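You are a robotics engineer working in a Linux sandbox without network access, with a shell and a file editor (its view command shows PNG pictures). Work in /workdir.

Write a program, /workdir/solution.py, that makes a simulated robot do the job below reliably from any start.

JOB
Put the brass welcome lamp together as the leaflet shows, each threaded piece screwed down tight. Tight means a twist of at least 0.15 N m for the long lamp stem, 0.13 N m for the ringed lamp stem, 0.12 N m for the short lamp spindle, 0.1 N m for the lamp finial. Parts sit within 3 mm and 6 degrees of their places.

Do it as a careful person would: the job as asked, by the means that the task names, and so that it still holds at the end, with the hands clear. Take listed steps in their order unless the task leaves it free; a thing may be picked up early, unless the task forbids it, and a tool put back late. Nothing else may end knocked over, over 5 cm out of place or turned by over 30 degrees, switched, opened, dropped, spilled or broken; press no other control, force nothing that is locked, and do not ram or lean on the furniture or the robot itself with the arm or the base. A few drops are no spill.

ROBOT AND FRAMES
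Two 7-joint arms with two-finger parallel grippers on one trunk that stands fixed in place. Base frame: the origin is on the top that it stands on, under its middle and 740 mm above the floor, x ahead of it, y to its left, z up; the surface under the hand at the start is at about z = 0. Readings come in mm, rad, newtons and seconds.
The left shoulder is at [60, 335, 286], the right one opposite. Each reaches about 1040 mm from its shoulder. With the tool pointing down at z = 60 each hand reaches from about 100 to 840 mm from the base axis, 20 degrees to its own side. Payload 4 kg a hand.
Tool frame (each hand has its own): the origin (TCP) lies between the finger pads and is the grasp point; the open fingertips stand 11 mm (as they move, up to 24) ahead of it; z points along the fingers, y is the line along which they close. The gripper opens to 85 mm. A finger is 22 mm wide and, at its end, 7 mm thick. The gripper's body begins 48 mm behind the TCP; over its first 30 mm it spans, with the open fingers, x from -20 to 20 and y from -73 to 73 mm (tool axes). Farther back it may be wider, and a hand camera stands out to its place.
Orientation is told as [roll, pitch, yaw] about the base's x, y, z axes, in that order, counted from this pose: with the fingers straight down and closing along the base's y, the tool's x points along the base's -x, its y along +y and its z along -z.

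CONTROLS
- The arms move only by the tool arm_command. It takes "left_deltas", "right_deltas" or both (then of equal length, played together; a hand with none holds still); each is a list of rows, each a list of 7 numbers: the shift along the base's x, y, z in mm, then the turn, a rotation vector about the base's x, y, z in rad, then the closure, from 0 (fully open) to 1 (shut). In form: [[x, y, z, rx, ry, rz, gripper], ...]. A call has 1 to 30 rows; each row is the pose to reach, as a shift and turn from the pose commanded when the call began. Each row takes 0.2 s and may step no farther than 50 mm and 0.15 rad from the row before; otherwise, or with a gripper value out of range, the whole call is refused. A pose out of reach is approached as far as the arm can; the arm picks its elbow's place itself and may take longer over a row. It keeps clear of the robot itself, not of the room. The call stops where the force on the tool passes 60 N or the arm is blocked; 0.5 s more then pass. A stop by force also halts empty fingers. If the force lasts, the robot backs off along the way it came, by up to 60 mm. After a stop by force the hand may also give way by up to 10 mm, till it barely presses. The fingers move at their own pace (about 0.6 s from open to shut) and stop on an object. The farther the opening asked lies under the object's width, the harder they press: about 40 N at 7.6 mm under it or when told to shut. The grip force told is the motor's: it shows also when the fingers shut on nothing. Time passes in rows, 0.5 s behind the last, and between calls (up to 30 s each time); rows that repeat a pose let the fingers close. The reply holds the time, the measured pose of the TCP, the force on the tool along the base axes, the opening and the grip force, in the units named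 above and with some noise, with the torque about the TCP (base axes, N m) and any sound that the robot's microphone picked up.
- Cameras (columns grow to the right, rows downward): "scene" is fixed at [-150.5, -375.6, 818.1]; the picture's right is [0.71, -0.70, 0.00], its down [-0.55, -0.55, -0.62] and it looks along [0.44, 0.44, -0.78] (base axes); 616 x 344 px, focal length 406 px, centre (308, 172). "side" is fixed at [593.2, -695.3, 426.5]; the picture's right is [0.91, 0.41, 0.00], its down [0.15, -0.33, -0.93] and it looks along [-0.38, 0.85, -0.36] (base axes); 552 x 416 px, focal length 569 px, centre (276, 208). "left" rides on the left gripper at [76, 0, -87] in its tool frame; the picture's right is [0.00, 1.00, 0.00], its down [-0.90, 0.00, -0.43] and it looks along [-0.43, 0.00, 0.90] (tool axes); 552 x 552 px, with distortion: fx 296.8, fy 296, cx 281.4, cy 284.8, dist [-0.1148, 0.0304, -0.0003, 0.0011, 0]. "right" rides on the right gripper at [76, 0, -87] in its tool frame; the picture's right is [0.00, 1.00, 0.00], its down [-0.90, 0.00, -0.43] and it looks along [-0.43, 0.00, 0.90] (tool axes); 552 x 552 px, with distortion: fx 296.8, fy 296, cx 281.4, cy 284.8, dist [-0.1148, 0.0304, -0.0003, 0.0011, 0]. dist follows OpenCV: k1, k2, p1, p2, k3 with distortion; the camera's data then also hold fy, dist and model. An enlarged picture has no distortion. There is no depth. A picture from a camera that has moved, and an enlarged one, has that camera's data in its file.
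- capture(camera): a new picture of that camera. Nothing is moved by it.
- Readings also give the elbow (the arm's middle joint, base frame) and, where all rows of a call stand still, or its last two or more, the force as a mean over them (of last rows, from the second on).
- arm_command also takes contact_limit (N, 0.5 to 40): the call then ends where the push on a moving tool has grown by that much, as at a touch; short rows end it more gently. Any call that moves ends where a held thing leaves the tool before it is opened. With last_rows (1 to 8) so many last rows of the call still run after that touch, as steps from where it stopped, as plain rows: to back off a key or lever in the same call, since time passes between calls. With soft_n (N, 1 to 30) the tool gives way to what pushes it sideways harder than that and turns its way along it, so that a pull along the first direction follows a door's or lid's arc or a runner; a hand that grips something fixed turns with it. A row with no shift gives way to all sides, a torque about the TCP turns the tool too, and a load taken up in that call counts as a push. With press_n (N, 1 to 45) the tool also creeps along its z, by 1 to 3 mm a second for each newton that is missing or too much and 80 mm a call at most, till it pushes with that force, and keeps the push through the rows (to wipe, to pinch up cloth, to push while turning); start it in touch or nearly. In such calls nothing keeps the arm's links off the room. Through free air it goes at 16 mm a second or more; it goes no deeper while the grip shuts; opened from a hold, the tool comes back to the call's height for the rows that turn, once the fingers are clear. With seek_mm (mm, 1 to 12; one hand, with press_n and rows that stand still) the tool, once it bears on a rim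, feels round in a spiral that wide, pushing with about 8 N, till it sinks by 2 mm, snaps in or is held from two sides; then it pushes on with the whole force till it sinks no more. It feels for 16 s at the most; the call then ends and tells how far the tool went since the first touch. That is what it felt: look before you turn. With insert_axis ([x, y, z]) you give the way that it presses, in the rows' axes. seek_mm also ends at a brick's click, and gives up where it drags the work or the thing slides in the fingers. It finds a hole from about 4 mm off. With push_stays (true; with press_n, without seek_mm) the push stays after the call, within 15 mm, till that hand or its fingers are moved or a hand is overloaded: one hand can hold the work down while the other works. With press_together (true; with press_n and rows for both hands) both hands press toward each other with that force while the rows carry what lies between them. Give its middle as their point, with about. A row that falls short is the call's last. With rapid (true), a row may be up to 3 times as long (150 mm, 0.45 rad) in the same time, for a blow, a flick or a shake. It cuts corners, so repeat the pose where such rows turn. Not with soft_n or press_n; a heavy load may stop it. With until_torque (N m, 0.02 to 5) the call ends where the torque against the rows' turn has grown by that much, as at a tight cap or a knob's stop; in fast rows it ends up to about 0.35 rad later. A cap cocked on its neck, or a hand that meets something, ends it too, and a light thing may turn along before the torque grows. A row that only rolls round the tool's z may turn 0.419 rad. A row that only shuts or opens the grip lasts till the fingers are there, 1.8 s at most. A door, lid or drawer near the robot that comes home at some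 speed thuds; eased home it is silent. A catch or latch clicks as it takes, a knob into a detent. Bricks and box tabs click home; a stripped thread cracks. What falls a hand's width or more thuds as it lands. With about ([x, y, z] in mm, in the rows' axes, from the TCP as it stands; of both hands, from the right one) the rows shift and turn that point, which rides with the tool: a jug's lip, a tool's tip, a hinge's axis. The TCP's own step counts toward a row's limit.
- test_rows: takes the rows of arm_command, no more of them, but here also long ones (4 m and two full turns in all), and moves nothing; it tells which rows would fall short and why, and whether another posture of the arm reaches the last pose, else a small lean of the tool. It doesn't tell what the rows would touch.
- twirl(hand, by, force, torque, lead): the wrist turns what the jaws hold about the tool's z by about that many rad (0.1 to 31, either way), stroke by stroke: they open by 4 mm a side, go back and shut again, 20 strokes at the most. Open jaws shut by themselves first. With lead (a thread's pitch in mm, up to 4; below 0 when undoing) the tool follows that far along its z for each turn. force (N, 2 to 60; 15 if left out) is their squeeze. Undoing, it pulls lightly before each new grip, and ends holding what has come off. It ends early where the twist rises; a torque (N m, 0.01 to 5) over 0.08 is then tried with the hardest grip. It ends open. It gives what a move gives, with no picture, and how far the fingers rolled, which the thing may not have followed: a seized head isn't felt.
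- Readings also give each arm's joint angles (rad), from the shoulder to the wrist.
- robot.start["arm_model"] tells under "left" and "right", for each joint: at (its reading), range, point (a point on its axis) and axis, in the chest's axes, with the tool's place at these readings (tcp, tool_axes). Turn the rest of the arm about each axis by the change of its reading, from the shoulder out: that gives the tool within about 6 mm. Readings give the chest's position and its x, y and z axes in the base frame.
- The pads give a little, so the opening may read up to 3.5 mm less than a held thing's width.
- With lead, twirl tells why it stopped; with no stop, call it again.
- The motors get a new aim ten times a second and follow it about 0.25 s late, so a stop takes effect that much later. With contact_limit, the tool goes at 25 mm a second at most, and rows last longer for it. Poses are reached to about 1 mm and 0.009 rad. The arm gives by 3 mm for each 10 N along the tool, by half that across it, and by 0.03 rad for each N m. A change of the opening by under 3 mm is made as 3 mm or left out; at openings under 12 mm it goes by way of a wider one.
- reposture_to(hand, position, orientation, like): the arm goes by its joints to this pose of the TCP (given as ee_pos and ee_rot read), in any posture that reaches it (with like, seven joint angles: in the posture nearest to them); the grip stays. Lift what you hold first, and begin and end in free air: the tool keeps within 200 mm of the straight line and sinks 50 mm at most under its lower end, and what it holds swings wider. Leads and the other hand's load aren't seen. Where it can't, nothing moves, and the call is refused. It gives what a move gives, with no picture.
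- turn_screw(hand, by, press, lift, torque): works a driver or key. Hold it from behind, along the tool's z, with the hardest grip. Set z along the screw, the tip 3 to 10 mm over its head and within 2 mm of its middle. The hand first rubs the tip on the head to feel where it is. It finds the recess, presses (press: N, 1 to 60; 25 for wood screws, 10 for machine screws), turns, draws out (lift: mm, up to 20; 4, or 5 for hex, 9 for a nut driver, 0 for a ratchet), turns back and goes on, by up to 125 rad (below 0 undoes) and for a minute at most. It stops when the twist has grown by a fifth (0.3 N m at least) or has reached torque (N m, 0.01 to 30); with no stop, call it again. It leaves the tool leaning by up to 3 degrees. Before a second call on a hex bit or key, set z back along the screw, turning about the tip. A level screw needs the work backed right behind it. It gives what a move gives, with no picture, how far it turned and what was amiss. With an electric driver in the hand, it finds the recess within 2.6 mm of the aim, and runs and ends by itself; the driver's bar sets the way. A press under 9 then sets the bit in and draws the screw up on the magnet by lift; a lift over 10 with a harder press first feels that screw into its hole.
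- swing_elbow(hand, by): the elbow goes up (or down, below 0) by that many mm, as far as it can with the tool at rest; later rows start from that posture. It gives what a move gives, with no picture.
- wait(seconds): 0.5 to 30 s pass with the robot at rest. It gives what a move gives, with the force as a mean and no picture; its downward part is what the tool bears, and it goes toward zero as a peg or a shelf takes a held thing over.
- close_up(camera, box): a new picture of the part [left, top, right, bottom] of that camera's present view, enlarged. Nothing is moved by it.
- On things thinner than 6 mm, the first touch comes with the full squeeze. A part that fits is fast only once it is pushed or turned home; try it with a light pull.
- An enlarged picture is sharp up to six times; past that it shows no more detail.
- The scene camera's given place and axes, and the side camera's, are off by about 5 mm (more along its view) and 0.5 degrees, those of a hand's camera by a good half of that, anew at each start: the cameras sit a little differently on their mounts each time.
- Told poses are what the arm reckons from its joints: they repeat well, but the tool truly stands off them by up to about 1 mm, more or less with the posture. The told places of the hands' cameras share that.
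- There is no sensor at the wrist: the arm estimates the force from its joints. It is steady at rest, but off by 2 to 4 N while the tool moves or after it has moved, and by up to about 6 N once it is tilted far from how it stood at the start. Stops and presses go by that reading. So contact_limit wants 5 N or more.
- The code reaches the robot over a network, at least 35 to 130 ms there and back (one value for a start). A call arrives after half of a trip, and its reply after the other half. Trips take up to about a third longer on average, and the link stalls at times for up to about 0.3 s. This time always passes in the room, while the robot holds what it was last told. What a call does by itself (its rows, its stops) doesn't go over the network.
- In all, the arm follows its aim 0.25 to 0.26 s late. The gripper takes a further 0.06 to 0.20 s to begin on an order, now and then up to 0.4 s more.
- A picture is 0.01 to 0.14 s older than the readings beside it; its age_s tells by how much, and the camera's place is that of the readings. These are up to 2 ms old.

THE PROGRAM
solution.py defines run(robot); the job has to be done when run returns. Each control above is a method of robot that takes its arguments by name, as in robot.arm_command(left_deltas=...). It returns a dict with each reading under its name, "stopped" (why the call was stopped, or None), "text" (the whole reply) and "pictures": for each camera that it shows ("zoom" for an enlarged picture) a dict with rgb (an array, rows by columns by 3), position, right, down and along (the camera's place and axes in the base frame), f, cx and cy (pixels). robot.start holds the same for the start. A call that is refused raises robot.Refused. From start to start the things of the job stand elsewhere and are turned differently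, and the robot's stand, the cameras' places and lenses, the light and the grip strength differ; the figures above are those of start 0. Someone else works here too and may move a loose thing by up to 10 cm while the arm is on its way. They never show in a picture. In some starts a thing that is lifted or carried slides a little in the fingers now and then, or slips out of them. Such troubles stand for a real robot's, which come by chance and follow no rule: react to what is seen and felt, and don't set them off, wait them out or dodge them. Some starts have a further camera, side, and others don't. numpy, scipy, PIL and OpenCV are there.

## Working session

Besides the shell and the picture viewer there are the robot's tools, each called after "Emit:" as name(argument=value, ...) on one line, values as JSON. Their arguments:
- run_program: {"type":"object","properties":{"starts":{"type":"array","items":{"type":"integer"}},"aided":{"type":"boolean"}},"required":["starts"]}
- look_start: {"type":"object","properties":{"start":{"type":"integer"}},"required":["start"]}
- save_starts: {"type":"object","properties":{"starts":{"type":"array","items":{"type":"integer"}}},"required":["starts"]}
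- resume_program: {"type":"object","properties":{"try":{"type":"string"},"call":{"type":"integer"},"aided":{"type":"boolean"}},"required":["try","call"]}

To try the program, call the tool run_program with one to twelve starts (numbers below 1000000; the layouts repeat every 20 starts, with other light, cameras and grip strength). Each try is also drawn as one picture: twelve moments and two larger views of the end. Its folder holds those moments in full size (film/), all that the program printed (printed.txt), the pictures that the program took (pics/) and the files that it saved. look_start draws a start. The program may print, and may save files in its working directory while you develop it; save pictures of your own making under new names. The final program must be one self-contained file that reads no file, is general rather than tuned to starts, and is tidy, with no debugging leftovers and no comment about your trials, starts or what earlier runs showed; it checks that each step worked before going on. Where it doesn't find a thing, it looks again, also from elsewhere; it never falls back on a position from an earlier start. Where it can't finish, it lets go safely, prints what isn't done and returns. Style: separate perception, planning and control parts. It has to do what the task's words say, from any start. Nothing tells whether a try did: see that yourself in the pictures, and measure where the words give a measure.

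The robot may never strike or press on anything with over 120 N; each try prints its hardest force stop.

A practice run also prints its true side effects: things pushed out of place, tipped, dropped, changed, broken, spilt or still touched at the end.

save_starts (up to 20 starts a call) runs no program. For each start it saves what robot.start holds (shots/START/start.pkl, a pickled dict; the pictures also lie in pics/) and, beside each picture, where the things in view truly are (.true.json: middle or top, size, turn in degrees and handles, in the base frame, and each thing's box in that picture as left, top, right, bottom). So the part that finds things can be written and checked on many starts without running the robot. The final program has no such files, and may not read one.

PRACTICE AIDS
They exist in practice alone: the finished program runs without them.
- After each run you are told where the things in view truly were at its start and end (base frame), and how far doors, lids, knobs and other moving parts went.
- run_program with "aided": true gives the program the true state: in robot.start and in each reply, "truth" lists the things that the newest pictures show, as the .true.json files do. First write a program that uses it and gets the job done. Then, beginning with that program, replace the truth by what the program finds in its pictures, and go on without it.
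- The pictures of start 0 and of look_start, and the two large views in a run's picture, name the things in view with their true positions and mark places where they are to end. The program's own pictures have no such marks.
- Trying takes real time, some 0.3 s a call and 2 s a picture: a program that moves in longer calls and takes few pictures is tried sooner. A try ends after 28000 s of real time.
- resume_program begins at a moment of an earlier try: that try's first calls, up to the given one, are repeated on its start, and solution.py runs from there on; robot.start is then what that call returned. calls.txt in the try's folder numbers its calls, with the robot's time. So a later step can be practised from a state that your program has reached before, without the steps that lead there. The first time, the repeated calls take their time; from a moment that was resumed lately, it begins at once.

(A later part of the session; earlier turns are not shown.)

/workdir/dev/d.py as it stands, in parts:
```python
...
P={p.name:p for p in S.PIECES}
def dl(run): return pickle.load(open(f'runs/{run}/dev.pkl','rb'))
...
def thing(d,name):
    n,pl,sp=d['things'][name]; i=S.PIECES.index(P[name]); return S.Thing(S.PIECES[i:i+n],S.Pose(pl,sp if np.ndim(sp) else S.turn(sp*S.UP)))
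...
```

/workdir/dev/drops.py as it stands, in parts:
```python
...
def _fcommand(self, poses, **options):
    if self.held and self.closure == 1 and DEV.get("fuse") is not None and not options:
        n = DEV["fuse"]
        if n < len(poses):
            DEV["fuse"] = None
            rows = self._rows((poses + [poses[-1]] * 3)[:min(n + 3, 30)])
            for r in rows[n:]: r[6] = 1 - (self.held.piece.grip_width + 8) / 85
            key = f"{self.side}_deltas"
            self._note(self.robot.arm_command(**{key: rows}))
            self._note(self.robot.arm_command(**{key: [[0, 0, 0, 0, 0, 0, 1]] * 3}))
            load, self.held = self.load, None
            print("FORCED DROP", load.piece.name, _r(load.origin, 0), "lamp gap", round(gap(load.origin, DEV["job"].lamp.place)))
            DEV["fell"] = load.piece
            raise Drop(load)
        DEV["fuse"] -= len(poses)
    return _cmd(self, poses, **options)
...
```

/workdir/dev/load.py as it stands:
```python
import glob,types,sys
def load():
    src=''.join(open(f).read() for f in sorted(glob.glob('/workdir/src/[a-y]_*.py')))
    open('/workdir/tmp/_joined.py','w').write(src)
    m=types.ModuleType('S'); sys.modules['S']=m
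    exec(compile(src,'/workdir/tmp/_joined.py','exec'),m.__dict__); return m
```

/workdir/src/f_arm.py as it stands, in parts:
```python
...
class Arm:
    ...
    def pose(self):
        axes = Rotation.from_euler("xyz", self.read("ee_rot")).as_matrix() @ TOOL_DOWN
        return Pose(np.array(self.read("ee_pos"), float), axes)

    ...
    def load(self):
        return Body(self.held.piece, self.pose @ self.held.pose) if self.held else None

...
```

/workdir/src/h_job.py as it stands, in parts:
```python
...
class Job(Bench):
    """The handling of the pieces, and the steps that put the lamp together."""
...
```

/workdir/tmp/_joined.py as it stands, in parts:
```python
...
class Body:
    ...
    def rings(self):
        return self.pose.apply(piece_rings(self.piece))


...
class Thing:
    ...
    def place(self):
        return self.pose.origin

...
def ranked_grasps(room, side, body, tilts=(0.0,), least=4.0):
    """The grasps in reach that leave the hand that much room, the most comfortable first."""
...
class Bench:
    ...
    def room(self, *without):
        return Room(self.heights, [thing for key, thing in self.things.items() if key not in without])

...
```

```bash
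cd /workdir && for s in 20 21 22 23 24 25 26 27 28 29; do echo "== $s"; grep -h "FORCED\|FELL\|Traceback\|Error" runs/017_start$s/printed.txt | sed 's/.*search FELL [a-z ]* truth/   ->/; s/FORCED DROP //; s/\.0//g' | paste - - | cut -c1-190; grep Setback runs/017_start$s/printed.txt | grep -v slipped | cut -c10-80 | sort | uniq -c | tr '\n' ';'; echo; done
```

```text
== 20
lamp drip dish [290, 28, 70] lamp gap 0	   -> [289, 28, 43] [116, 116, 16] mine ON LAMP
long lamp stem [378, 73, 80] lamp gap 98	   -> [405, 37, 40] [32, 32, 80] mine [405.4, 37, 40] axis [0, 0, 1]
wide lamp collar [252, 20, 160] lamp gap 38	   -> [193, 9, 6] [50, 50, 12] mine [192.9, 8.2, 6] axis [0, 0, 1]
lamp oil bowl [188, -25, 215] lamp gap 115	   -> [191, -64, 12] [103, 98, 23] mine [187.4, -67.3, 11.5] axis [0, 0, 1]
short lamp spindle [225, 196, 105] lamp gap 180	   -> [235, 239, 25] [24, 24, 49] mine [235.4, 239.8, 24.5] axis [0, 0, 1]
small lamp collar [166, -49, 167] lamp gap 145	   -> [156, -69, 6] [36, 36, 11] mine [156.2, -69.2, 5.5] axis [0, 0, 1]
lamp finial [290, 27, 273] lamp gap 1	   -> [218, 46, 23] [24, 24, 47] mine ON LAMP
      1 the lamp finial cannot be stood up;      1 the lamp finial is not on the lamp;      7 the lamp finial was out of reach;      1 the short lamp spindle has shifted in the hand;
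== 21
lamp drip dish [259, 183, 70] lamp gap 0	   -> [259, 182, 43] [116, 116, 16] mine ON LAMP
long lamp stem [258, 183, 63] lamp gap 1	   -> [259, 182, 96] [32, 32, 80] mine ON LAMP
wide lamp collar [259, 186, 161] lamp gap 0	   -> [223, 167, 49] [50, 50, 12] mine ON LAMP
      8 the wide lamp collar cannot be stood up;      1 the wide lamp collar is not on the lamp;
== 22
ringed lamp stem [296, -69, 141] lamp gap 0	   -> [266, -65, 78] [28, 28, 80] mine ON LAMP
      8 the ringed lamp stem is not found;      1 the ringed lamp stem is not on the lamp;
== 23
lamp drip dish [202, -38, 90] lamp gap 39	   -> [261, -95, 8] [116, 116, 16] mine [260.2, -95.7, 8] axis [0, 0, 1]
long lamp stem [178, -7, 81] lamp gap 5	   -> [195, -37, 76] [32, 32, 80] mine ON LAMP
     10 the lamp foot is not where it was;
== 24
lamp drip dish [219, 106, 62] lamp gap 0	   -> [219, 106, 43] [116, 116, 16] mine ON LAMP
long lamp stem [224, 115, 89] lamp gap 11	   -> [265, 260, 15] [32, 32, 80] mine ON LAMP
ringed lamp stem [280, 197, 161] lamp gap 110	   -> [313, 201, 40] [28, 28, 80] mine [314.6, 200.9, 40] axis [0, 0, 1]
lamp oil bowl [220, 106, 204] lamp gap 1	   -> [223, 108, 181] [103, 98, 23] mine ON LAMP
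short lamp spindle [219, 106, 213] lamp gap 0	   -> [219, 106, 223] [24, 24, 49] mine ON LAMP
small lamp collar [238, 140, 272] lamp gap 38	   -> [262, 185, 6] [36, 36, 11] mine [262.6, 184.9, 5.5] axis [0, 0, 1]
      1 the left arm stopped on its way: stopped in row 21 (left hand): the arm;      2 the left arm stopped on its way: stopped in row 23 (left hand): the arm;      1 the long lamp stem is not on the lamp;      1 the long lamp stem or something near it is in the fingers' way;
== 25
lamp drip dish [330, 178, 90] lamp gap 0	   -> [254, 187, 18] [116, 116, 16] mine ON LAMP
      1 the lamp drip dish is not on the lamp;      8 the lamp drip dish was out of reach;
== 26
lamp drip dish [250, -18, 70] lamp gap 1	   -> [250, -18, 43] [116, 116, 16] mine ON LAMP
long lamp stem [122, -3, 208] lamp gap 129	   -> [124, 40, 15] [32, 32, 80] mine [124.5, 39.3, 15.1] axis [0.18, 0.98, -01]
      9 the long lamp stem cannot be stood up;
== 27
long lamp stem [334, -144, 63] lamp gap 0	   -> [335, -144, 96] [32, 32, 80] mine ON LAMP
wide lamp collar [334, -144, 141] lamp gap 0	   -> [335, -144, 116] [50, 50, 12] mine ON LAMP
lamp oil bowl [360, -302, 123] lamp gap 160	   -> [360, -321, 12] [103, 98, 23] mine [361.3, -326, 11.5] axis [0, 0, 1]
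short lamp spindle [268, -70, 220] lamp gap 99	   -> [322, -4, 12] [24, 24, 49] mine [322.1, -4.4, 11.9] axis [0.43, 0.9, -0]
lamp finial [408, -14, 243] lamp gap 149	   -> [417, 20, 24] [24, 24, 47] mine [416.3, 19.6, 23.5] axis [0, 0, 1]

== 28
lamp drip dish [187, 98, 112] lamp gap 183	   -> [197, 132, 8] [116, 116, 16] mine [198.9, 130.7, 8] axis [0, 0, 1]
long lamp stem [203, -92, 93] lamp gap 16	   -> [162, -132, 15] [32, 32, 80] mine [162.7, -132.4, 15] axis [-0.79, 0.61, -0]
      8 the long lamp stem cannot be stood up;      1 the ringed lamp stem is not where it was;
== 29
lamp drip dish [413, 224, 90] lamp gap 105	   -> [398, 226, 22] [116, 116, 16] mine [398.7, 225.6, 22.1] axis [0.18, -0.24, 0.95]
long lamp stem [461, -25, 78] lamp gap 177	   -> [495, -39, 40] [32, 32, 80] mine [494.5, -39.3, 40] axis [0, 0, 1]
wide lamp collar [284, 72, 161] lamp gap 105	   -> [284, 74, 6] [50, 50, 12] mine [283.9, 73.7, 6] axis [0, 0, 1]
      1 the lamp foot is not where it was;     10 the ringed lamp stem cannot be stood up;
```

```bash
cd /workdir && cat >> dev/d.py <<'EOF'
import types
def offjob(run,i=-1):
    D=dl(run); d=D['views'][i]; j=S.Job.__new__(S.Job)
    j.arms={s:types.SimpleNamespace(calibrated=True,held=None,side=s) for s in S.SIDES}; j.active=None; j.heights=D['heights']
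    j.things={P[n]:thing(d,n) for n in d['things']}; j.missing={P[n] for n in d['missing']}
    return j,D
def mapim(j,size=3):
    h=np.clip(j.heights/280*255,0,255).astype(np.uint8); im=cv2.cvtColor(cv2.resize(h,None,fx=size,fy=size,interpolation=0),cv2.COLOR_GRAY2BGR)
    for t in j.things.values():
        for b in t.bodies:
            for r in b.rings(): cv2.polylines(im,[np.round(((r[:,:2]-S.MAP_CORNER)/S.CELL*size)[:,::-1]).astype(np.int32)],True,(0,200,255),1)
    return im[::-1,::-1]
EOF
cat > tmp/a.py <<'EOF'
import sys; sys.path.insert(0,'dev')
from d import *
ims=[]
for run,name in (('017_start26','long lamp stem'),('017_start28','long lamp stem'),('017_start29','ringed lamp stem'),('017_start20','lamp finial'),('017_start25','lamp drip dish'),('017_start21','wide lamp collar')):
    j,D=offjob(run); p=P[name]; t=j.things[p]; room=j.room(p)
    print(run,t.place.round(0),t.pose.axes[:,2].round(2),'missing',[k.name for k in j.missing])
    for side in S.SIDES:
        print('  ',side,[(tl,len(S.ranked_grasps(room,side,t.top,[tl],-99)),len(S.ranked_grasps(room,side,t.top,[tl],0))) for tl in S.TILTS if S.ranked_grasps(room,side,t.top,[tl],-99)])
    ims.append(cv2.resize(mapim(j)[100:,150:900],None,fx=.6,fy=.6,interpolation=cv2.INTER_AREA))
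cv2.imwrite('tmp/m1.png',np.vstack([np.hstack(ims[:3]),np.hstack(ims[3:])]))
EOF
python3 tmp/a.py; grep -B3 -A2 "stopped on its way" runs/017_start24/printed.txt | grep -v "DEV" | cut -c1-220 | head -24
```

```text
017_start26 [117.   1.  14.] [ 0.18  0.98 -0.  ] missing ['long lamp stem']
   left []
   right []
017_start28 [ 194. -157.   15.] [-0.79  0.61  0.  ] missing ['long lamp stem']
   left [(-0.6, 3, 0), (-0.75, 1, 0), (-0.9, 1, 0)]
   right [(-0.6, 3, 0), (0.75, 1, 0), (-0.75, 1, 0), (0.9, 1, 0), (-0.9, 1, 0)]
017_start29 [370. 254.  12.] [-0.64  0.76  0.01] missing ['ringed lamp stem']
   left []
   right []
017_start20 [229.  40.  -5.] [-0.41  0.2   0.89] missing ['lamp finial']
   left [(-0.17, 1, 0), (-0.3, 1, 0), (0.45, 1, 0), (-0.45, 3, 0), (-0.6, 1, 0), (-0.75, 1, 0), (-0.9, 1, 0)]
   right [(0.0, 2, 0), (0.17, 2, 0), (-0.17, 2, 0), (0.3, 2, 0), (-0.3, 2, 0), (0.45, 4, 0), (-0.45, 3, 0), (0.6, 1, 0), (-0.6, 1, 0), (0.75, 1, 0), (-0.75, 1, 0), (0.9, 1, 0), (-0.9, 1, 0)]
017_start25 [327. 182.   0.] [0. 0. 1.] missing []
   left [(0.0, 19, 0), (0.17, 19, 0), (-0.17, 19, 0), (0.3, 12, 0), (-0.3, 17, 0), (0.45, 12, 0), (-0.45, 17, 0), (0.6, 12, 0), (-0.6, 17, 0), (0.75, 12, 0), (-0.75, 17, 0), (0.9, 12, 0)]
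   right [(0.0, 19, 0), (0.17, 18, 0), (-0.17, 19, 0), (0.3, 17, 0), (-0.3, 14, 0), (0.45, 15, 0), (-0.45, 10, 0), (0.6, 14, 0), (-0.6, 9, 0), (0.75, 13, 0), (-0.75, 8, 0), (0.9, 12, 0)]
017_start21 [222. 166.  43.] [0.21 0.09 0.97] missing ['wide lamp collar']
   left [(0.0, 18, 0), (0.17, 10, 0), (-0.17, 16, 0), (0.3, 9, 0), (-0.3, 15, 0), (0.45, 9, 0), (-0.45, 15, 0), (0.6, 9, 0), (-0.6, 15, 0), (0.75, 9, 0), (-0.75, 15, 0), (0.9, 4, 0), (-0.9, 7, 0)]
   right [(0.0, 18, 0), (0.17, 19, 0), (-0.17, 16, 0), (0.3, 16, 0), (-0.3, 10, 0), (0.45, 16, 0), (-0.45, 10, 0), (0.6, 14, 0), (-0.6, 8, 0), (0.75, 13, 0), (-0.75, 7, 0), (0.9, 10, 0), (-0.9, 4, 0)]
[231 v62] study [266.0, 254.0, 10.0] -> missing []
   [242] arm_command: the left upper arm leant on something, up to 65 N | stopped in row 23 (left hand): the arm was blocked (upper arm on something outside); the commanded pose is now the measured one
Setback: the left arm stopped on its way: stopped in row 23 (left hand): the arm was blocked (upper arm on something outside); the commanded pose is now the measured one
   [258] arm_command: the left upper arm leant on something, up to 65 N | stopped in row 23 (left hand): the arm was blocked (upper arm on something outside); the commanded pose is now the measured one
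Setback: the left arm stopped on its way: stopped in row 23 (left hand): the arm was blocked (upper arm on something outside); the commanded pose is now the measured one
[262 v63] spot long lamp stem [264.59, 219.3] [-0.4, -40.7] z 0.01 sup 1.00/1.00
   [265] arm_command: the left upper arm leant on something, up to 45 N
--
[293 v69] study [265.0, 253.0, 10.0] -> missing []
   [302] arm_command: the left upper arm leant on something, up to 69 N | stopped in row 21 (left hand): the arm was blocked (upper arm on something outside); the commanded pose is now the measured one
Setback: the left arm stopped on its way: stopped in row 21 (left hand): the arm was blocked (upper arm on something outside); the commanded pose is now the measured one
[318 v70] spot long lamp stem [264.66, 219.61] [-0.3, -40.4] z -0.62 sup 1.00/1.00
[324 v71] spot long lamp stem [264.6, 219.76] [-0.4, -40.2] z 0.35 sup 0.94/0.94
```

View /workdir/tmp/m1.png

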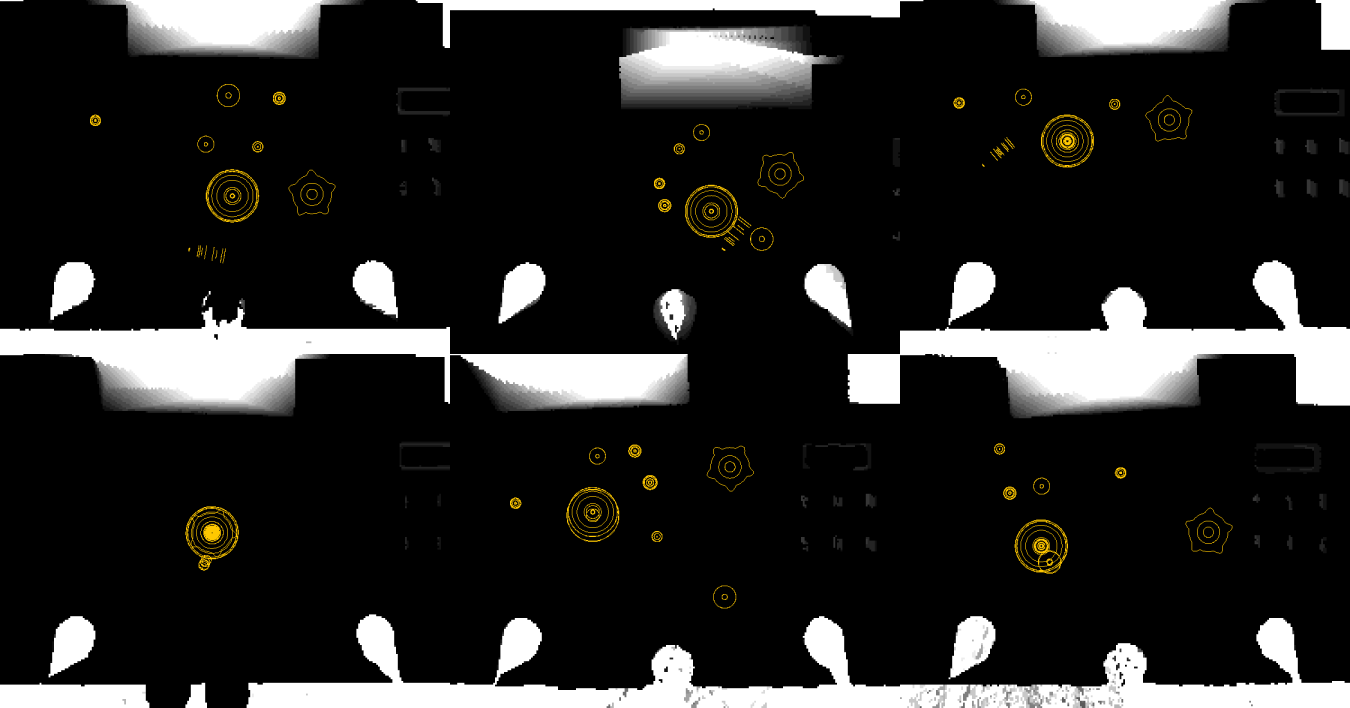

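```bash
cd /workdir && python3 -c "
import pickle,numpy as np
s=pickle.load(open('shots/0/start.pkl','rb'))
m=s['arm_model']['left']
print([j['range'] for j in m['joints']] if 'joints' in m else m)
"; grep -h "left the" runs/017_*/printed.txt | head; grep -h -B1 -A12 "FELL short lamp spindle" runs/017_start27/printed.txt | cut -c1-150 | grep -v "DEV"
```

```text
{'at': [-0.05114, 0.12043, -0.34453, 1.77971, 0.04259, 1.24948, 2.83721], 'range': [[-3.05433, 3.05433], [-2.19911, 2.19911], [-3.05433, 3.05433], [0.03491, 2.53073], [-3.05433, 3.05433], [-2.04204, 2.04204], [-3.05433, 3.05433]], 'point': [[60.0, 330.0, -128.3], [59.7, 335.4, 0.0], [84.6, 343.0, 208.9], [108.0, 338.2, 418.0], [294.8, 272.8, 352.3], [390.6, 242.5, 318.8], [390.5, 242.4, 151.3]], 'axis': [[0.0, 0.0, -1.0], [-0.0511, 0.9987, 0.0], [0.1199, 0.0061, 0.9928], [0.2867, 0.9572, -0.0406], [0.905, -0.2845, -0.3164], [0.2998, 0.954, -0.0002], [-0.0007, 0.0, -1.0]], 'slides': [False, False, False, False, False, False, False], 'tcp': [390.4, 242.4, 9.3], 'tool_axes': [[-1.0, 0.0001, 0.0007], [0.0001, 1.0, 0.0], [-0.0007, 0.0, -1.0]]}
   [378] arm_command: stopped in row 16 (left hand): the held thing left the tool; the commanded pose is now the measured one
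   [213] arm_command: stopped in row 6 (left hand): the held thing left the tool; the commanded pose is now the measured one
   [923] arm_command: stopped in row 4 (left hand): the held thing left the tool; the commanded pose is now the measured one
   [92] arm_command: stopped in row 8 (right hand): the held thing left the tool; the commanded pose is now the measured one
[620 v93] study [319.0, -12.0, 10.0] -> missing []
[620 v93] search FELL short lamp spindle truth [322.0, -4.0, 12.0] [24.0, 24.0, 49.0] mine [322.1, -4.4, 11.9] axis [0.43, 0.9, -0.0]
[636 v94] spot short lamp spindle [311.78, -26.85] [-10.2, -22.8] z 0.65 sup 1.00/1.00
[642 v95] spot short lamp spindle [311.51, -26.79] [-10.5, -22.8] z -0.14 sup 0.94/0.98
[645 v95] pick_up left short lamp spindle roll 5.17 tilt 0.75 held [-9.69, -0.04, 30.02] w 23.9 F 41.5
[659 v96] put_down done
[669 v97] spot short lamp spindle [320.57, -20.79] [0.6, -0.8] z 0.16 sup 1.00/1.00
[676 v98] spot short lamp spindle [320.65, -20.74] [0.6, -0.7] z 0.25 sup 0.98/0.98
[679 v98] pick_up left short lamp spindle roll 5.12 tilt 0.0 held [0.14, -0.03, 27.4] w 23.6 F 41.8
[685 v99] spot lamp foot [334.42, -143.93] [-0.6, 0.1] z -0.21 sup 1.00/1.00
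```

```bash
cd /workdir && wc -l src/*.py dev/*.py && cat src/a_head.py
```

```text
   222 src/a_head.py
   247 src/b_see.py
   194 src/c_scene.py
   249 src/d_plan.py
   179 src/f_arm.py
   199 src/g_bench.py
   324 src/h_job.py
    18 dev/bowlshape.py
     4 dev/build.py
    89 dev/bundle.py
    39 dev/d.py
    36 dev/drops.py
    65 dev/hooks.py
    67 dev/lib0.py
     6 dev/load.py
     8 dev/ls_truth.py
    13 dev/mont.py
    52 dev/profiles.py
    35 dev/rect.py
    25 dev/stats.py
     4 dev/sub.py
    18 dev/t.py
    24 dev/t1.py
    19 dev/t2.py
    17 dev/t3.py
    26 dev/t4.py
    28 dev/x_orbit.py
  2207 total
"""Puts the brass welcome lamp together with a two-armed robot.

The file has four parts: the lamp's pieces as the leaflet shows them, perception (outlines in the
hand cameras), planning (reach and clearance) and control (the arms and the steps of the job).
Lengths are in mm, angles in rad, and places in the robot's base frame.
"""
import copy
import math
from dataclasses import dataclass, field, replace
from functools import lru_cache
from itertools import islice, product

import cv2
import numpy as np
from scipy.ndimage import map_coordinates, maximum_filter
from scipy.spatial.transform import Rotation

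UP = np.array([0.0, 0.0, 1.0])


class Trouble(Exception):
    """A step did not work out; the text says how."""


class Drop(Trouble):
    """A piece has left the hand."""

    def __init__(self, load):
        super().__init__(f"the {load.piece.name} has slipped out of the hand")
        self.load = load


def wrap(angle):
    return (angle + math.pi) % (2 * math.pi) - math.pi


def turn(vector):
    """The rotation matrix of a rotation vector."""
    return cv2.Rodrigues(np.asarray(vector, float))[0]


def heading(angle):
    return np.array([math.cos(angle), math.sin(angle), 0.0])


def at_height(point, z):
    return np.array([point[0], point[1], z], float)


def gap(a, b):
    """The distance between two places as seen from above."""
    return math.hypot(a[0] - b[0], a[1] - b[1])


@dataclass(frozen=True)
class Pose:
    """A frame: its origin, and its axes as columns."""
    origin: np.ndarray
    axes: np.ndarray = field(default_factory=lambda: np.eye(3))

    @property
    def lean(self):
        """The angle between its z axis and the vertical."""
        return math.acos(min(abs(self.axes[2, 2]), 1.0))

    def apply(self, points):
        return np.asarray(points, float) @ self.axes.T + self.origin

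    def local(self, points):
        return (np.asarray(points, float) - self.origin) @ self.axes

    def inverse(self):
        return Pose(-self.origin @ self.axes, self.axes.T)

    def shifted(self, shift):
        return Pose(self.origin + shift, self.axes)

    def __matmul__(self, other):
        return Pose(self.apply(other.origin), self.axes @ other.axes)


def nudge(values):
    """The pose of a shift and a rotation vector."""
    return Pose(np.array(values[:3], float), turn(values[3:]))


# --------------------------------------------------------------------------------------------------
# The lamp's pieces
# --------------------------------------------------------------------------------------------------

@dataclass(frozen=True, eq=False)
class Piece:
    """A turned brass piece. Its profile runs from the bottom up as (radius, height) pairs."""
    name: str
    profile: tuple
    shoulder: float         # height of the face that the next piece sits on
    grip_width: float
    waist: float            # height at which the pads bear on it
    lead: float = 0.0       # pitch of the thread that it is screwed onto; 0 if it only slips on
    twist: float = 0.0      # N m from which it counts as tight
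    spouts: float = 0.0     # how far its five spouts stand out from the rim
    reversible: bool = False

    @property
    def radius(self):
        return max(r for r, _ in self.profile) + self.spouts

    @property
    def height(self):
        return max(z for _, z in self.profile)


FOOT = Piece("lamp foot",
             ((54.1, 0), (54.7, 6.2), (46, 9), (35, 19), (19, 27), (14.6, 30), (14.6, 35), (4.9, 35), (4.9, 58.5),
              (3.8, 60)),
             35, 10, 49)
DISH = Piece("lamp drip dish",
             ((14.5, 0), (57.2, 7.7), (58.2, 10.8), (14.5, 4), (14.5, 16)),
             16, 29, 16.5)
LONG_STEM = Piece("long lamp stem",
                  ((15.8, 0), (15.9, 5.9), (8.5, 17.6), (14.8, 25.3), (14.9, 42.1), (7.8, 50.5), (12.9, 55.2),
                   (12.7, 59), (3.9, 59), (3.9, 78.5), (3.1, 80)),
                  59, 29.6, 30, lead=1.5, twist=0.15)
WIDE_COLLAR = Piece("wide lamp collar",
                    ((6, 0), (24.9, 1.3), (25.1, 10.5), (6, 12)),
                    12, 50, 8, reversible=True)
RINGED_STEM = Piece("ringed lamp stem",
                    ((13.6, 0), (13.9, 4.9), (9.8, 13.9), (12.7, 17.1), (12.8, 29.3), (8, 32), (8, 35), (12.8, 38.5),
                     (12.7, 48), (3, 48), (3, 78.8), (2.2, 80)),
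                    48, 26, 28, lead=1.25, twist=0.13)
BOWL = Piece("lamp oil bowl",
             ((25, 0), (43.1, 15.7), (43.1, 16.2), (11.5, 4), (11.5, 23)),
             23, 24, 19, spouts=11)
SPINDLE = Piece("short lamp spindle",
                ((11.9, 0), (11.8, 15.9), (7, 21), (7, 24), (9.8, 26.7), (10.1, 29), (2.45, 29), (2.5, 47.8), (1.6, 49)),
                29, 24, 15, lead=1.0, twist=0.12)
SMALL_COLLAR = Piece("small lamp collar",
                     ((4, 0), (17.9, 1.4), (18, 9.5), (4, 11)),
                     11, 36, 8, reversible=True)
FINIAL = Piece("lamp finial",
               ((10.9, 0), (10.9, 14), (6.9, 17.8), (11.6, 25.1), (10.9, 32), (1.1, 47)),
               47, 23.5, 15, lead=0.8, twist=0.10)
PIECES = (FOOT, DISH, LONG_STEM, WIDE_COLLAR, RINGED_STEM, BOWL, SPINDLE, SMALL_COLLAR, FINIAL)


def seat_height(piece):
    """The height of the piece's bottom in the finished lamp."""
    return float(sum(lower.shoulder for lower in PIECES[:PIECES.index(piece)]))


RING_ANGLES = np.linspace(0, 2 * math.pi, 120, endpoint=False)


@lru_cache(maxsize=None)
def piece_rings(piece):
    """The circles of the piece's profile in its own frame: rings by angles by xyz."""
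    r, z = np.array(piece.profile, float).T
    radii = r[:, None] + piece.spouts * np.outer(r > r.max() - 1, np.maximum(np.cos(5 * RING_ANGLES), 0) ** 2)
    return np.stack([radii * np.cos(RING_ANGLES), radii * np.sin(RING_ANGLES), z[:, None] + 0 * radii], -1)


@dataclass(frozen=True)
class Body:
    """A piece in a pose; the origin is the middle of its bottom."""
    piece: Piece
    pose: Pose

    @property
    def origin(self):
        return self.pose.origin

    @property
    def waist(self):
        return self.pose.apply(self.piece.waist * UP)

    def rings(self):
        return self.pose.apply(piece_rings(self.piece))


@dataclass(frozen=True)
class Thing:
    """What rests on the table as one: a loose piece, or the lamp as far as it is built."""
    pieces: tuple           # from the bottom up
    pose: Pose = Pose(np.zeros(3))

    @property
    def place(self):
        return self.pose.origin

    @property
    def bodies(self):
        seats = np.cumsum([0] + [piece.shoulder for piece in self.pieces[:-1]])
        return [Body(piece, self.pose @ Pose(seat * UP)) for piece, seat in zip(self.pieces, seats)]

    @property
    def top(self):
        return self.bodies[-1]

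    @property
    def height(self):
        """Of its highest point over the table."""
        return max(body.rings()[..., 2].max() for body in self.bodies)

    @property
    def upright(self):
        return self.pose.axes[2, 2] > math.cos(0.05) and abs(self.place[2]) < 2.5

    def moved(self, values):
        """The thing shifted, and turned about its origin by a rotation vector."""
        return Thing(self.pieces, Pose(self.place + values[:3], turn(values[3:6]) @ self.pose.axes))

    def readings(self):
        """The poses that look like this one, the more upright first: a collar is alike on both faces."""
        piece = self.pieces[0]
        flipped = Thing(self.pieces, self.pose @ Pose(piece.height * UP, turn((math.pi, 0, 0))))
        return sorted([self, flipped] if piece.reversible else [self], key=lambda thing: -thing.pose.axes[2, 2])

    def standing(self, place=None):
        """The thing upright on the table: at the place, or under where its top is."""
        place = self.top.pose.apply(self.pieces[-1].height * UP) if place is None else place
        spin = math.atan2(self.pose.axes[1, 0], self.pose.axes[0, 0])
        return Thing(self.pieces, Pose(at_height(place, 0), turn(spin * UP)))
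```

```bash
cd /workdir && cat src/b_see.py
```

```text
# --------------------------------------------------------------------------------------------------
# Perception
# --------------------------------------------------------------------------------------------------

PICTURE_SIZE = 552
BRASS_LEVEL = 0.08          # (red - blue) / sum: brass lies above this, the table and the hands below
EDGE_NOISE = 0.25


def fingertip_reach(opening):
    """How far the fingertips stand ahead of the grasp point."""
    return float(np.interp(opening, (0, 17, 25, 38, 51, 68, 85), (23.9, 24.1, 23.8, 22.6, 20.7, 16.7, 11)))


def hand_boxes(opening):
    """The fingers and the palm as boxes (x from, to, y from, to, z from, to) in the tool frame."""
    half, tip = opening / 2, fingertip_reach(opening)
    finger = ((-11, 11, half, half + 8, tip - 14, tip), (-11, 11, half, half + 15, tip - 42, tip - 14),
              (-20, 20, half, half + 35, -58, tip - 42))
    mirrored = tuple((x0, x1, -y1, -y0, z0, z1) for x0, x1, y0, y1, z0, z1 in finger)
    return finger + mirrored + ((-20, 20, -73, 73, -78, -58),)


def box_corners(box):
    return np.array([(x, y, z) for x in box[0:2] for y in box[2:4] for z in box[4:6]], float)


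@dataclass(frozen=True)
class Camera:
    """A camera's lens and its pose, whose axes are the picture's right, down and along."""
    pose: Pose
    focal: np.ndarray
    centre: np.ndarray
    distortion: np.ndarray

    @staticmethod
    def of(picture):
        axes = np.array([picture["right"], picture["down"], picture["along"]], float).T
        return Camera(Pose(np.array(picture["position"], float), axes),
                      np.array([picture["f"], picture.get("fy", picture["f"])], float),
                      np.array([picture["cx"], picture["cy"]], float),
                      np.array(picture.get("dist", np.zeros(5)), float))

    def at(self, pose):
        return replace(self, pose=pose)

    def project(self, points):
        local = self.pose.local(points)
        flat = np.clip(local[..., :2] / np.maximum(local[..., 2:], 1.0), -2, 2)
        x, y = flat[..., 0], flat[..., 1]
        k1, k2, p1, p2, k3 = self.distortion
        rr = x * x + y * y
        scale = 1 + rr * (k1 + rr * (k2 + rr * k3))
        bent = np.stack([x * scale + 2 * p1 * x * y + p2 * (rr + 2 * x * x),
                         y * scale + 2 * p2 * x * y + p1 * (rr + 2 * y * y)], -1)
        return bent * self.focal + self.centre

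    def point_at(self, pixels, z):
        """Where the rays through the pixels meet the level plane at height z (NaN if they don't)."""
        bent = (np.asarray(pixels, float).reshape(-1, 1, 2) - self.centre) / self.focal
        flat = cv2.undistortPoints(bent, np.eye(3), self.distortion)[:, 0]
        rays = np.column_stack([flat, np.ones(len(flat))]) @ self.pose.axes.T
        fall = np.where(rays[:, 2] < -0.05, rays[:, 2], np.nan)
        return self.pose.origin + rays * ((z - self.pose.origin[2]) / fall)[:, None]

    def pixels_per_mm(self, point):
        return self.focal[0] / max(self.pose.local(point)[2], 1.0)


def fill_hull(image, pixels, value=1):
    hull = cv2.convexHull(np.round(pixels.reshape(-1, 2) * 16).astype(np.int32))
    cv2.fillConvexPoly(image, hull, value, shift=4)


def draw(camera, bodies):
    """The pixels that the bodies cover."""
    mask = np.zeros((PICTURE_SIZE, PICTURE_SIZE), np.uint8)
    for body in bodies:
        rings = camera.project(body.rings())
        if body.piece.spouts:
            for ring in rings:
                cv2.fillPoly(mask, [np.round(ring * 16).astype(np.int32)], 1, shift=4)
            rings = rings[:, np.cos(5 * RING_ANGLES) <= 0]
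        for lower in range(len(rings) - 1):
            fill_hull(mask, rings[lower:lower + 2])
    return mask


def grown(mask, pixels):
    return cv2.dilate(mask.astype(np.uint8), cv2.getStructuringElement(cv2.MORPH_ELLIPSE, (2 * pixels + 1,) * 2)) > 0


def sample(image, pixels, order=0, outside=0):
    return map_coordinates(image, [pixels[..., 1], pixels[..., 0]], order=order, cval=outside)


class View:
    """A picture from a hand's camera, whose mount is its pose in the tool frame."""

    def __init__(self, picture, tool, opening, mount, held=None):
        self.camera = Camera.of(picture).at(tool @ mount)
        self.tool = tool
        self.rgb = cv2.GaussianBlur(picture["rgb"].astype(np.float32), (0, 0), 0.8)
        self.brassiness = (self.rgb[..., 0] - self.rgb[..., 2]) / (self.rgb.sum(2) + 6)
        self.shade = np.log(self.rgb.sum(2) + 20)
        self.hidden = draw(self.camera, [held] if held else [])
        for box in hand_boxes(opening):
            fill_hull(self.hidden, self.camera.project(tool.apply(box_corners(box))))

    def without(self, things):
        """The view with the things counted as hidden."""
        view = copy.copy(self)
        view.hidden = self.hidden | grown(draw(self.camera, [body for thing in things for body in thing.bodies]), 4)
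        return view


def contour_points(body, eye):
    """Points where the piece's surface turns away from the eye, and the contour's direction there.

    Both are in the piece's own frame. They lie on its circles and on the flanks between them.
    """
    eye = body.pose.local(eye)
    profile = np.array(body.piece.profile, float)
    steps = np.diff(np.vstack([(0, profile[0, 1]), profile, (0, profile[-1, 1])]), axis=0)
    normals = np.column_stack([steps[:, 1], -steps[:, 0]])
    distance, bearing = math.hypot(eye[0], eye[1]), math.atan2(eye[1], eye[0])
    rings = piece_rings(body.piece)
    along_rings = np.roll(rings, -1, 1) - np.roll(rings, 1, 1)
    points, directions = [], []
    for i, (r, z) in enumerate(profile):
        facing = normals[i:i + 2, :1] * (distance * np.cos(RING_ANGLES - bearing) - r) + normals[i:i + 2, 1:] * (eye[2] - z)
        stride = int(np.clip(round(24 / r), 1, 8))
        chosen = np.flatnonzero((facing[0] * facing[1] < 0) & (np.arange(len(RING_ANGLES)) % stride == 0))
        points.append(rings[i, chosen])
        directions.append(along_rings[i, chosen])
    for (r, z), step, (outward, upward) in zip(profile[:-1], steps[1:-1], normals[1:-1]):
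        cosine = (r * outward - upward * (eye[2] - z)) / (outward * distance) if outward * distance else 2
        if abs(cosine) < 1 and not body.piece.spouts:
            shares = np.linspace(0, 1, int(np.linalg.norm(step) * distance / np.linalg.norm(eye)) + 2)[1:-1, None]
            for side in (-1, 1):
                radial = heading(bearing + side * math.acos(cosine))
                flank = step[0] * radial + step[1] * UP
                points.append(r * radial + z * UP + shares * flank)
                directions.append(np.tile(flank, (len(shares), 1)))
    directions = np.vstack(directions)
    return np.vstack(points), directions / np.linalg.norm(directions, axis=1, keepdims=True)


class Outline:
    """The outline that some bodies should have in a view, and the brass edges found near it."""

    def __init__(self, view, camera, bodies, reach):
        mask = draw(camera, bodies)
        self.points, owners, pixels, normals = [], [], [], []
        for index, body in enumerate(bodies):
            points, directions = contour_points(body, camera.pose.origin)
            here = camera.project(body.pose.apply(points))
            along = camera.project(body.pose.apply(points + 0.05 * directions)) - here
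            across = along[:, ::-1] * (1, -1) / np.maximum(np.linalg.norm(along, axis=1, keepdims=True), 1e-9)
            outward = sample(mask, here - 2 * across).astype(int) - sample(mask, here + 2 * across)
            clear = sum(sample(view.hidden, here + step * across, outside=1) for step in (-4, 0, 4)) == 0
            keep = (outward != 0) & clear
            self.points.append(points[keep])
            owners.append(np.full(keep.sum(), index))
            pixels.append(here[keep])
            normals.append(across[keep] * outward[keep, None])
        self.owner, pixels, self.normals = np.concatenate(owners), np.vstack(pixels), np.vstack(normals)
        self.scale = np.array([camera.pixels_per_mm(body.pose.apply(body.piece.height / 2 * UP))
                               for body in bodies])[self.owner]
        self._find_edges(view, pixels, reach)

    def _find_edges(self, view, pixels, reach):
        """An edge is where the brass colour ends; a step in the shade tells its place more closely."""
        span = math.ceil(max(reach * self.scale.max(initial=1), 2)) + 3
        offsets = np.arange(-span, span + 1.0)
        lines = pixels[:, None] + offsets[:, None] * self.normals[:, None]
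        colour, shade = (sample(image, lines, 1, np.nan) for image in (view.brassiness, view.shade))
        fading = np.nan_to_num(colour[:, :-4] - colour[:, 4:])
        step = np.nan_to_num(np.abs(shade[:, 1:-3] - shade[:, 3:-1]))
        strength = np.maximum(fading, 0) + np.clip(fading / 0.05, 0, 1) * step
        peaks = (strength[:, 1:-1] >= np.maximum(strength[:, :-2], strength[:, 2:])) & (strength[:, 1:-1] > 0.06)
        peaks &= (colour[:, 1:-5] > BRASS_LEVEL - 0.15) & (colour[:, 5:-1] < BRASS_LEVEL + 0.03)
        best = np.argmax(peaks * strength[:, 1:-1] / (1 + (2 * offsets[3:-3] / span) ** 2), axis=1)
        rows = np.arange(len(pixels))
        before, peak, after = (strength[rows, best + k] for k in range(3))
        fraction = 0.5 * (after - before) / np.maximum(2 * peak - before - after, 1e-6)
        self.found = peaks[rows, best]
        self.edges = pixels + (offsets[best + 3] + np.where(self.found, fraction, 0))[:, None] * self.normals
        self.backed = ~self.found & (colour[:, span:].min(axis=1) > BRASS_LEVEL)

    def misses(self, camera, bodies):
        """How far outside the found edges the bodies' outline runs, in mm, point by point."""
        pixels = np.vstack([camera.project(body.pose.apply(points)) for body, points in zip(bodies, self.points)])
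        return ((pixels - self.edges) * self.normals).sum(1) / self.scale


@dataclass
class Fit:
    """The best values of a model, and how much of its outline the pictures bear out."""
    values: np.ndarray
    support: float      # share of the visible outline that lies on a brass edge
    agreement: float    # the same, leaving out where other brass lies behind the outline
    points: int         # how many of its points do
    matched: int        # how many points of all the bodies do

    @property
    def good(self):
        return self.points >= 12 and self.support > 0.35 and self.agreement > 0.75


def fit_outlines(model, views, start, spread, reach=6.0, only=None):
    """Fits model(values, view) -> (camera, bodies) to the brass edges in the views.

    start (0 where it is left out) and spread are what is known of the values beforehand, reach is
    how far off the outline may be at first. With only, the body of that index alone judges the fit.
    """
    start, spread = np.pad(np.array(start, float), (0, len(spread) - len(start))), np.array(spread, float)
    values = start.copy()
    while reach > 0.3:
        outlines = [Outline(view, *model(values, view), reach) for view in views]

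        def misses(guess):
            return np.concatenate([outline.misses(*model(guess, view))[outline.found]
                                   for outline, view in zip(outlines, views)])

        now = misses(values)
        slopes = np.column_stack([(misses(values + change) - now) * 100 for change in np.diag(spread / 100)])
        step = np.zeros(len(values))
        for _ in range(6):
            trust = 1 / (1 + ((now + slopes @ step) / (0.5 * reach)) ** 2) ** 2
            weighted = slopes.T * trust / EDGE_NOISE ** 2
            step = -np.linalg.solve(weighted @ slopes + np.eye(len(values)), weighted @ now + (values - start) / spread)
        values = values + step * spread
        reach *= 0.7
    close, backed, owner = [], [], []
    for view in views:
        camera, bodies = model(values, view)
        outline = Outline(view, camera, bodies, 0.7)
        close.append(outline.found & (np.abs(outline.misses(camera, bodies)) < np.maximum(0.5, 1.5 / outline.scale)))
        backed.append(outline.backed)
        owner.append(outline.owner)
    close, backed, owner = map(np.concatenate, (close, backed, owner))
    judged = np.ones(len(owner), bool) if only is None else owner == only
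    points = int(close[judged].sum())
    return Fit(values, points / max(judged.sum(), 1), points / max((judged & ~backed).sum(), 1), points, int(close.sum()))
```

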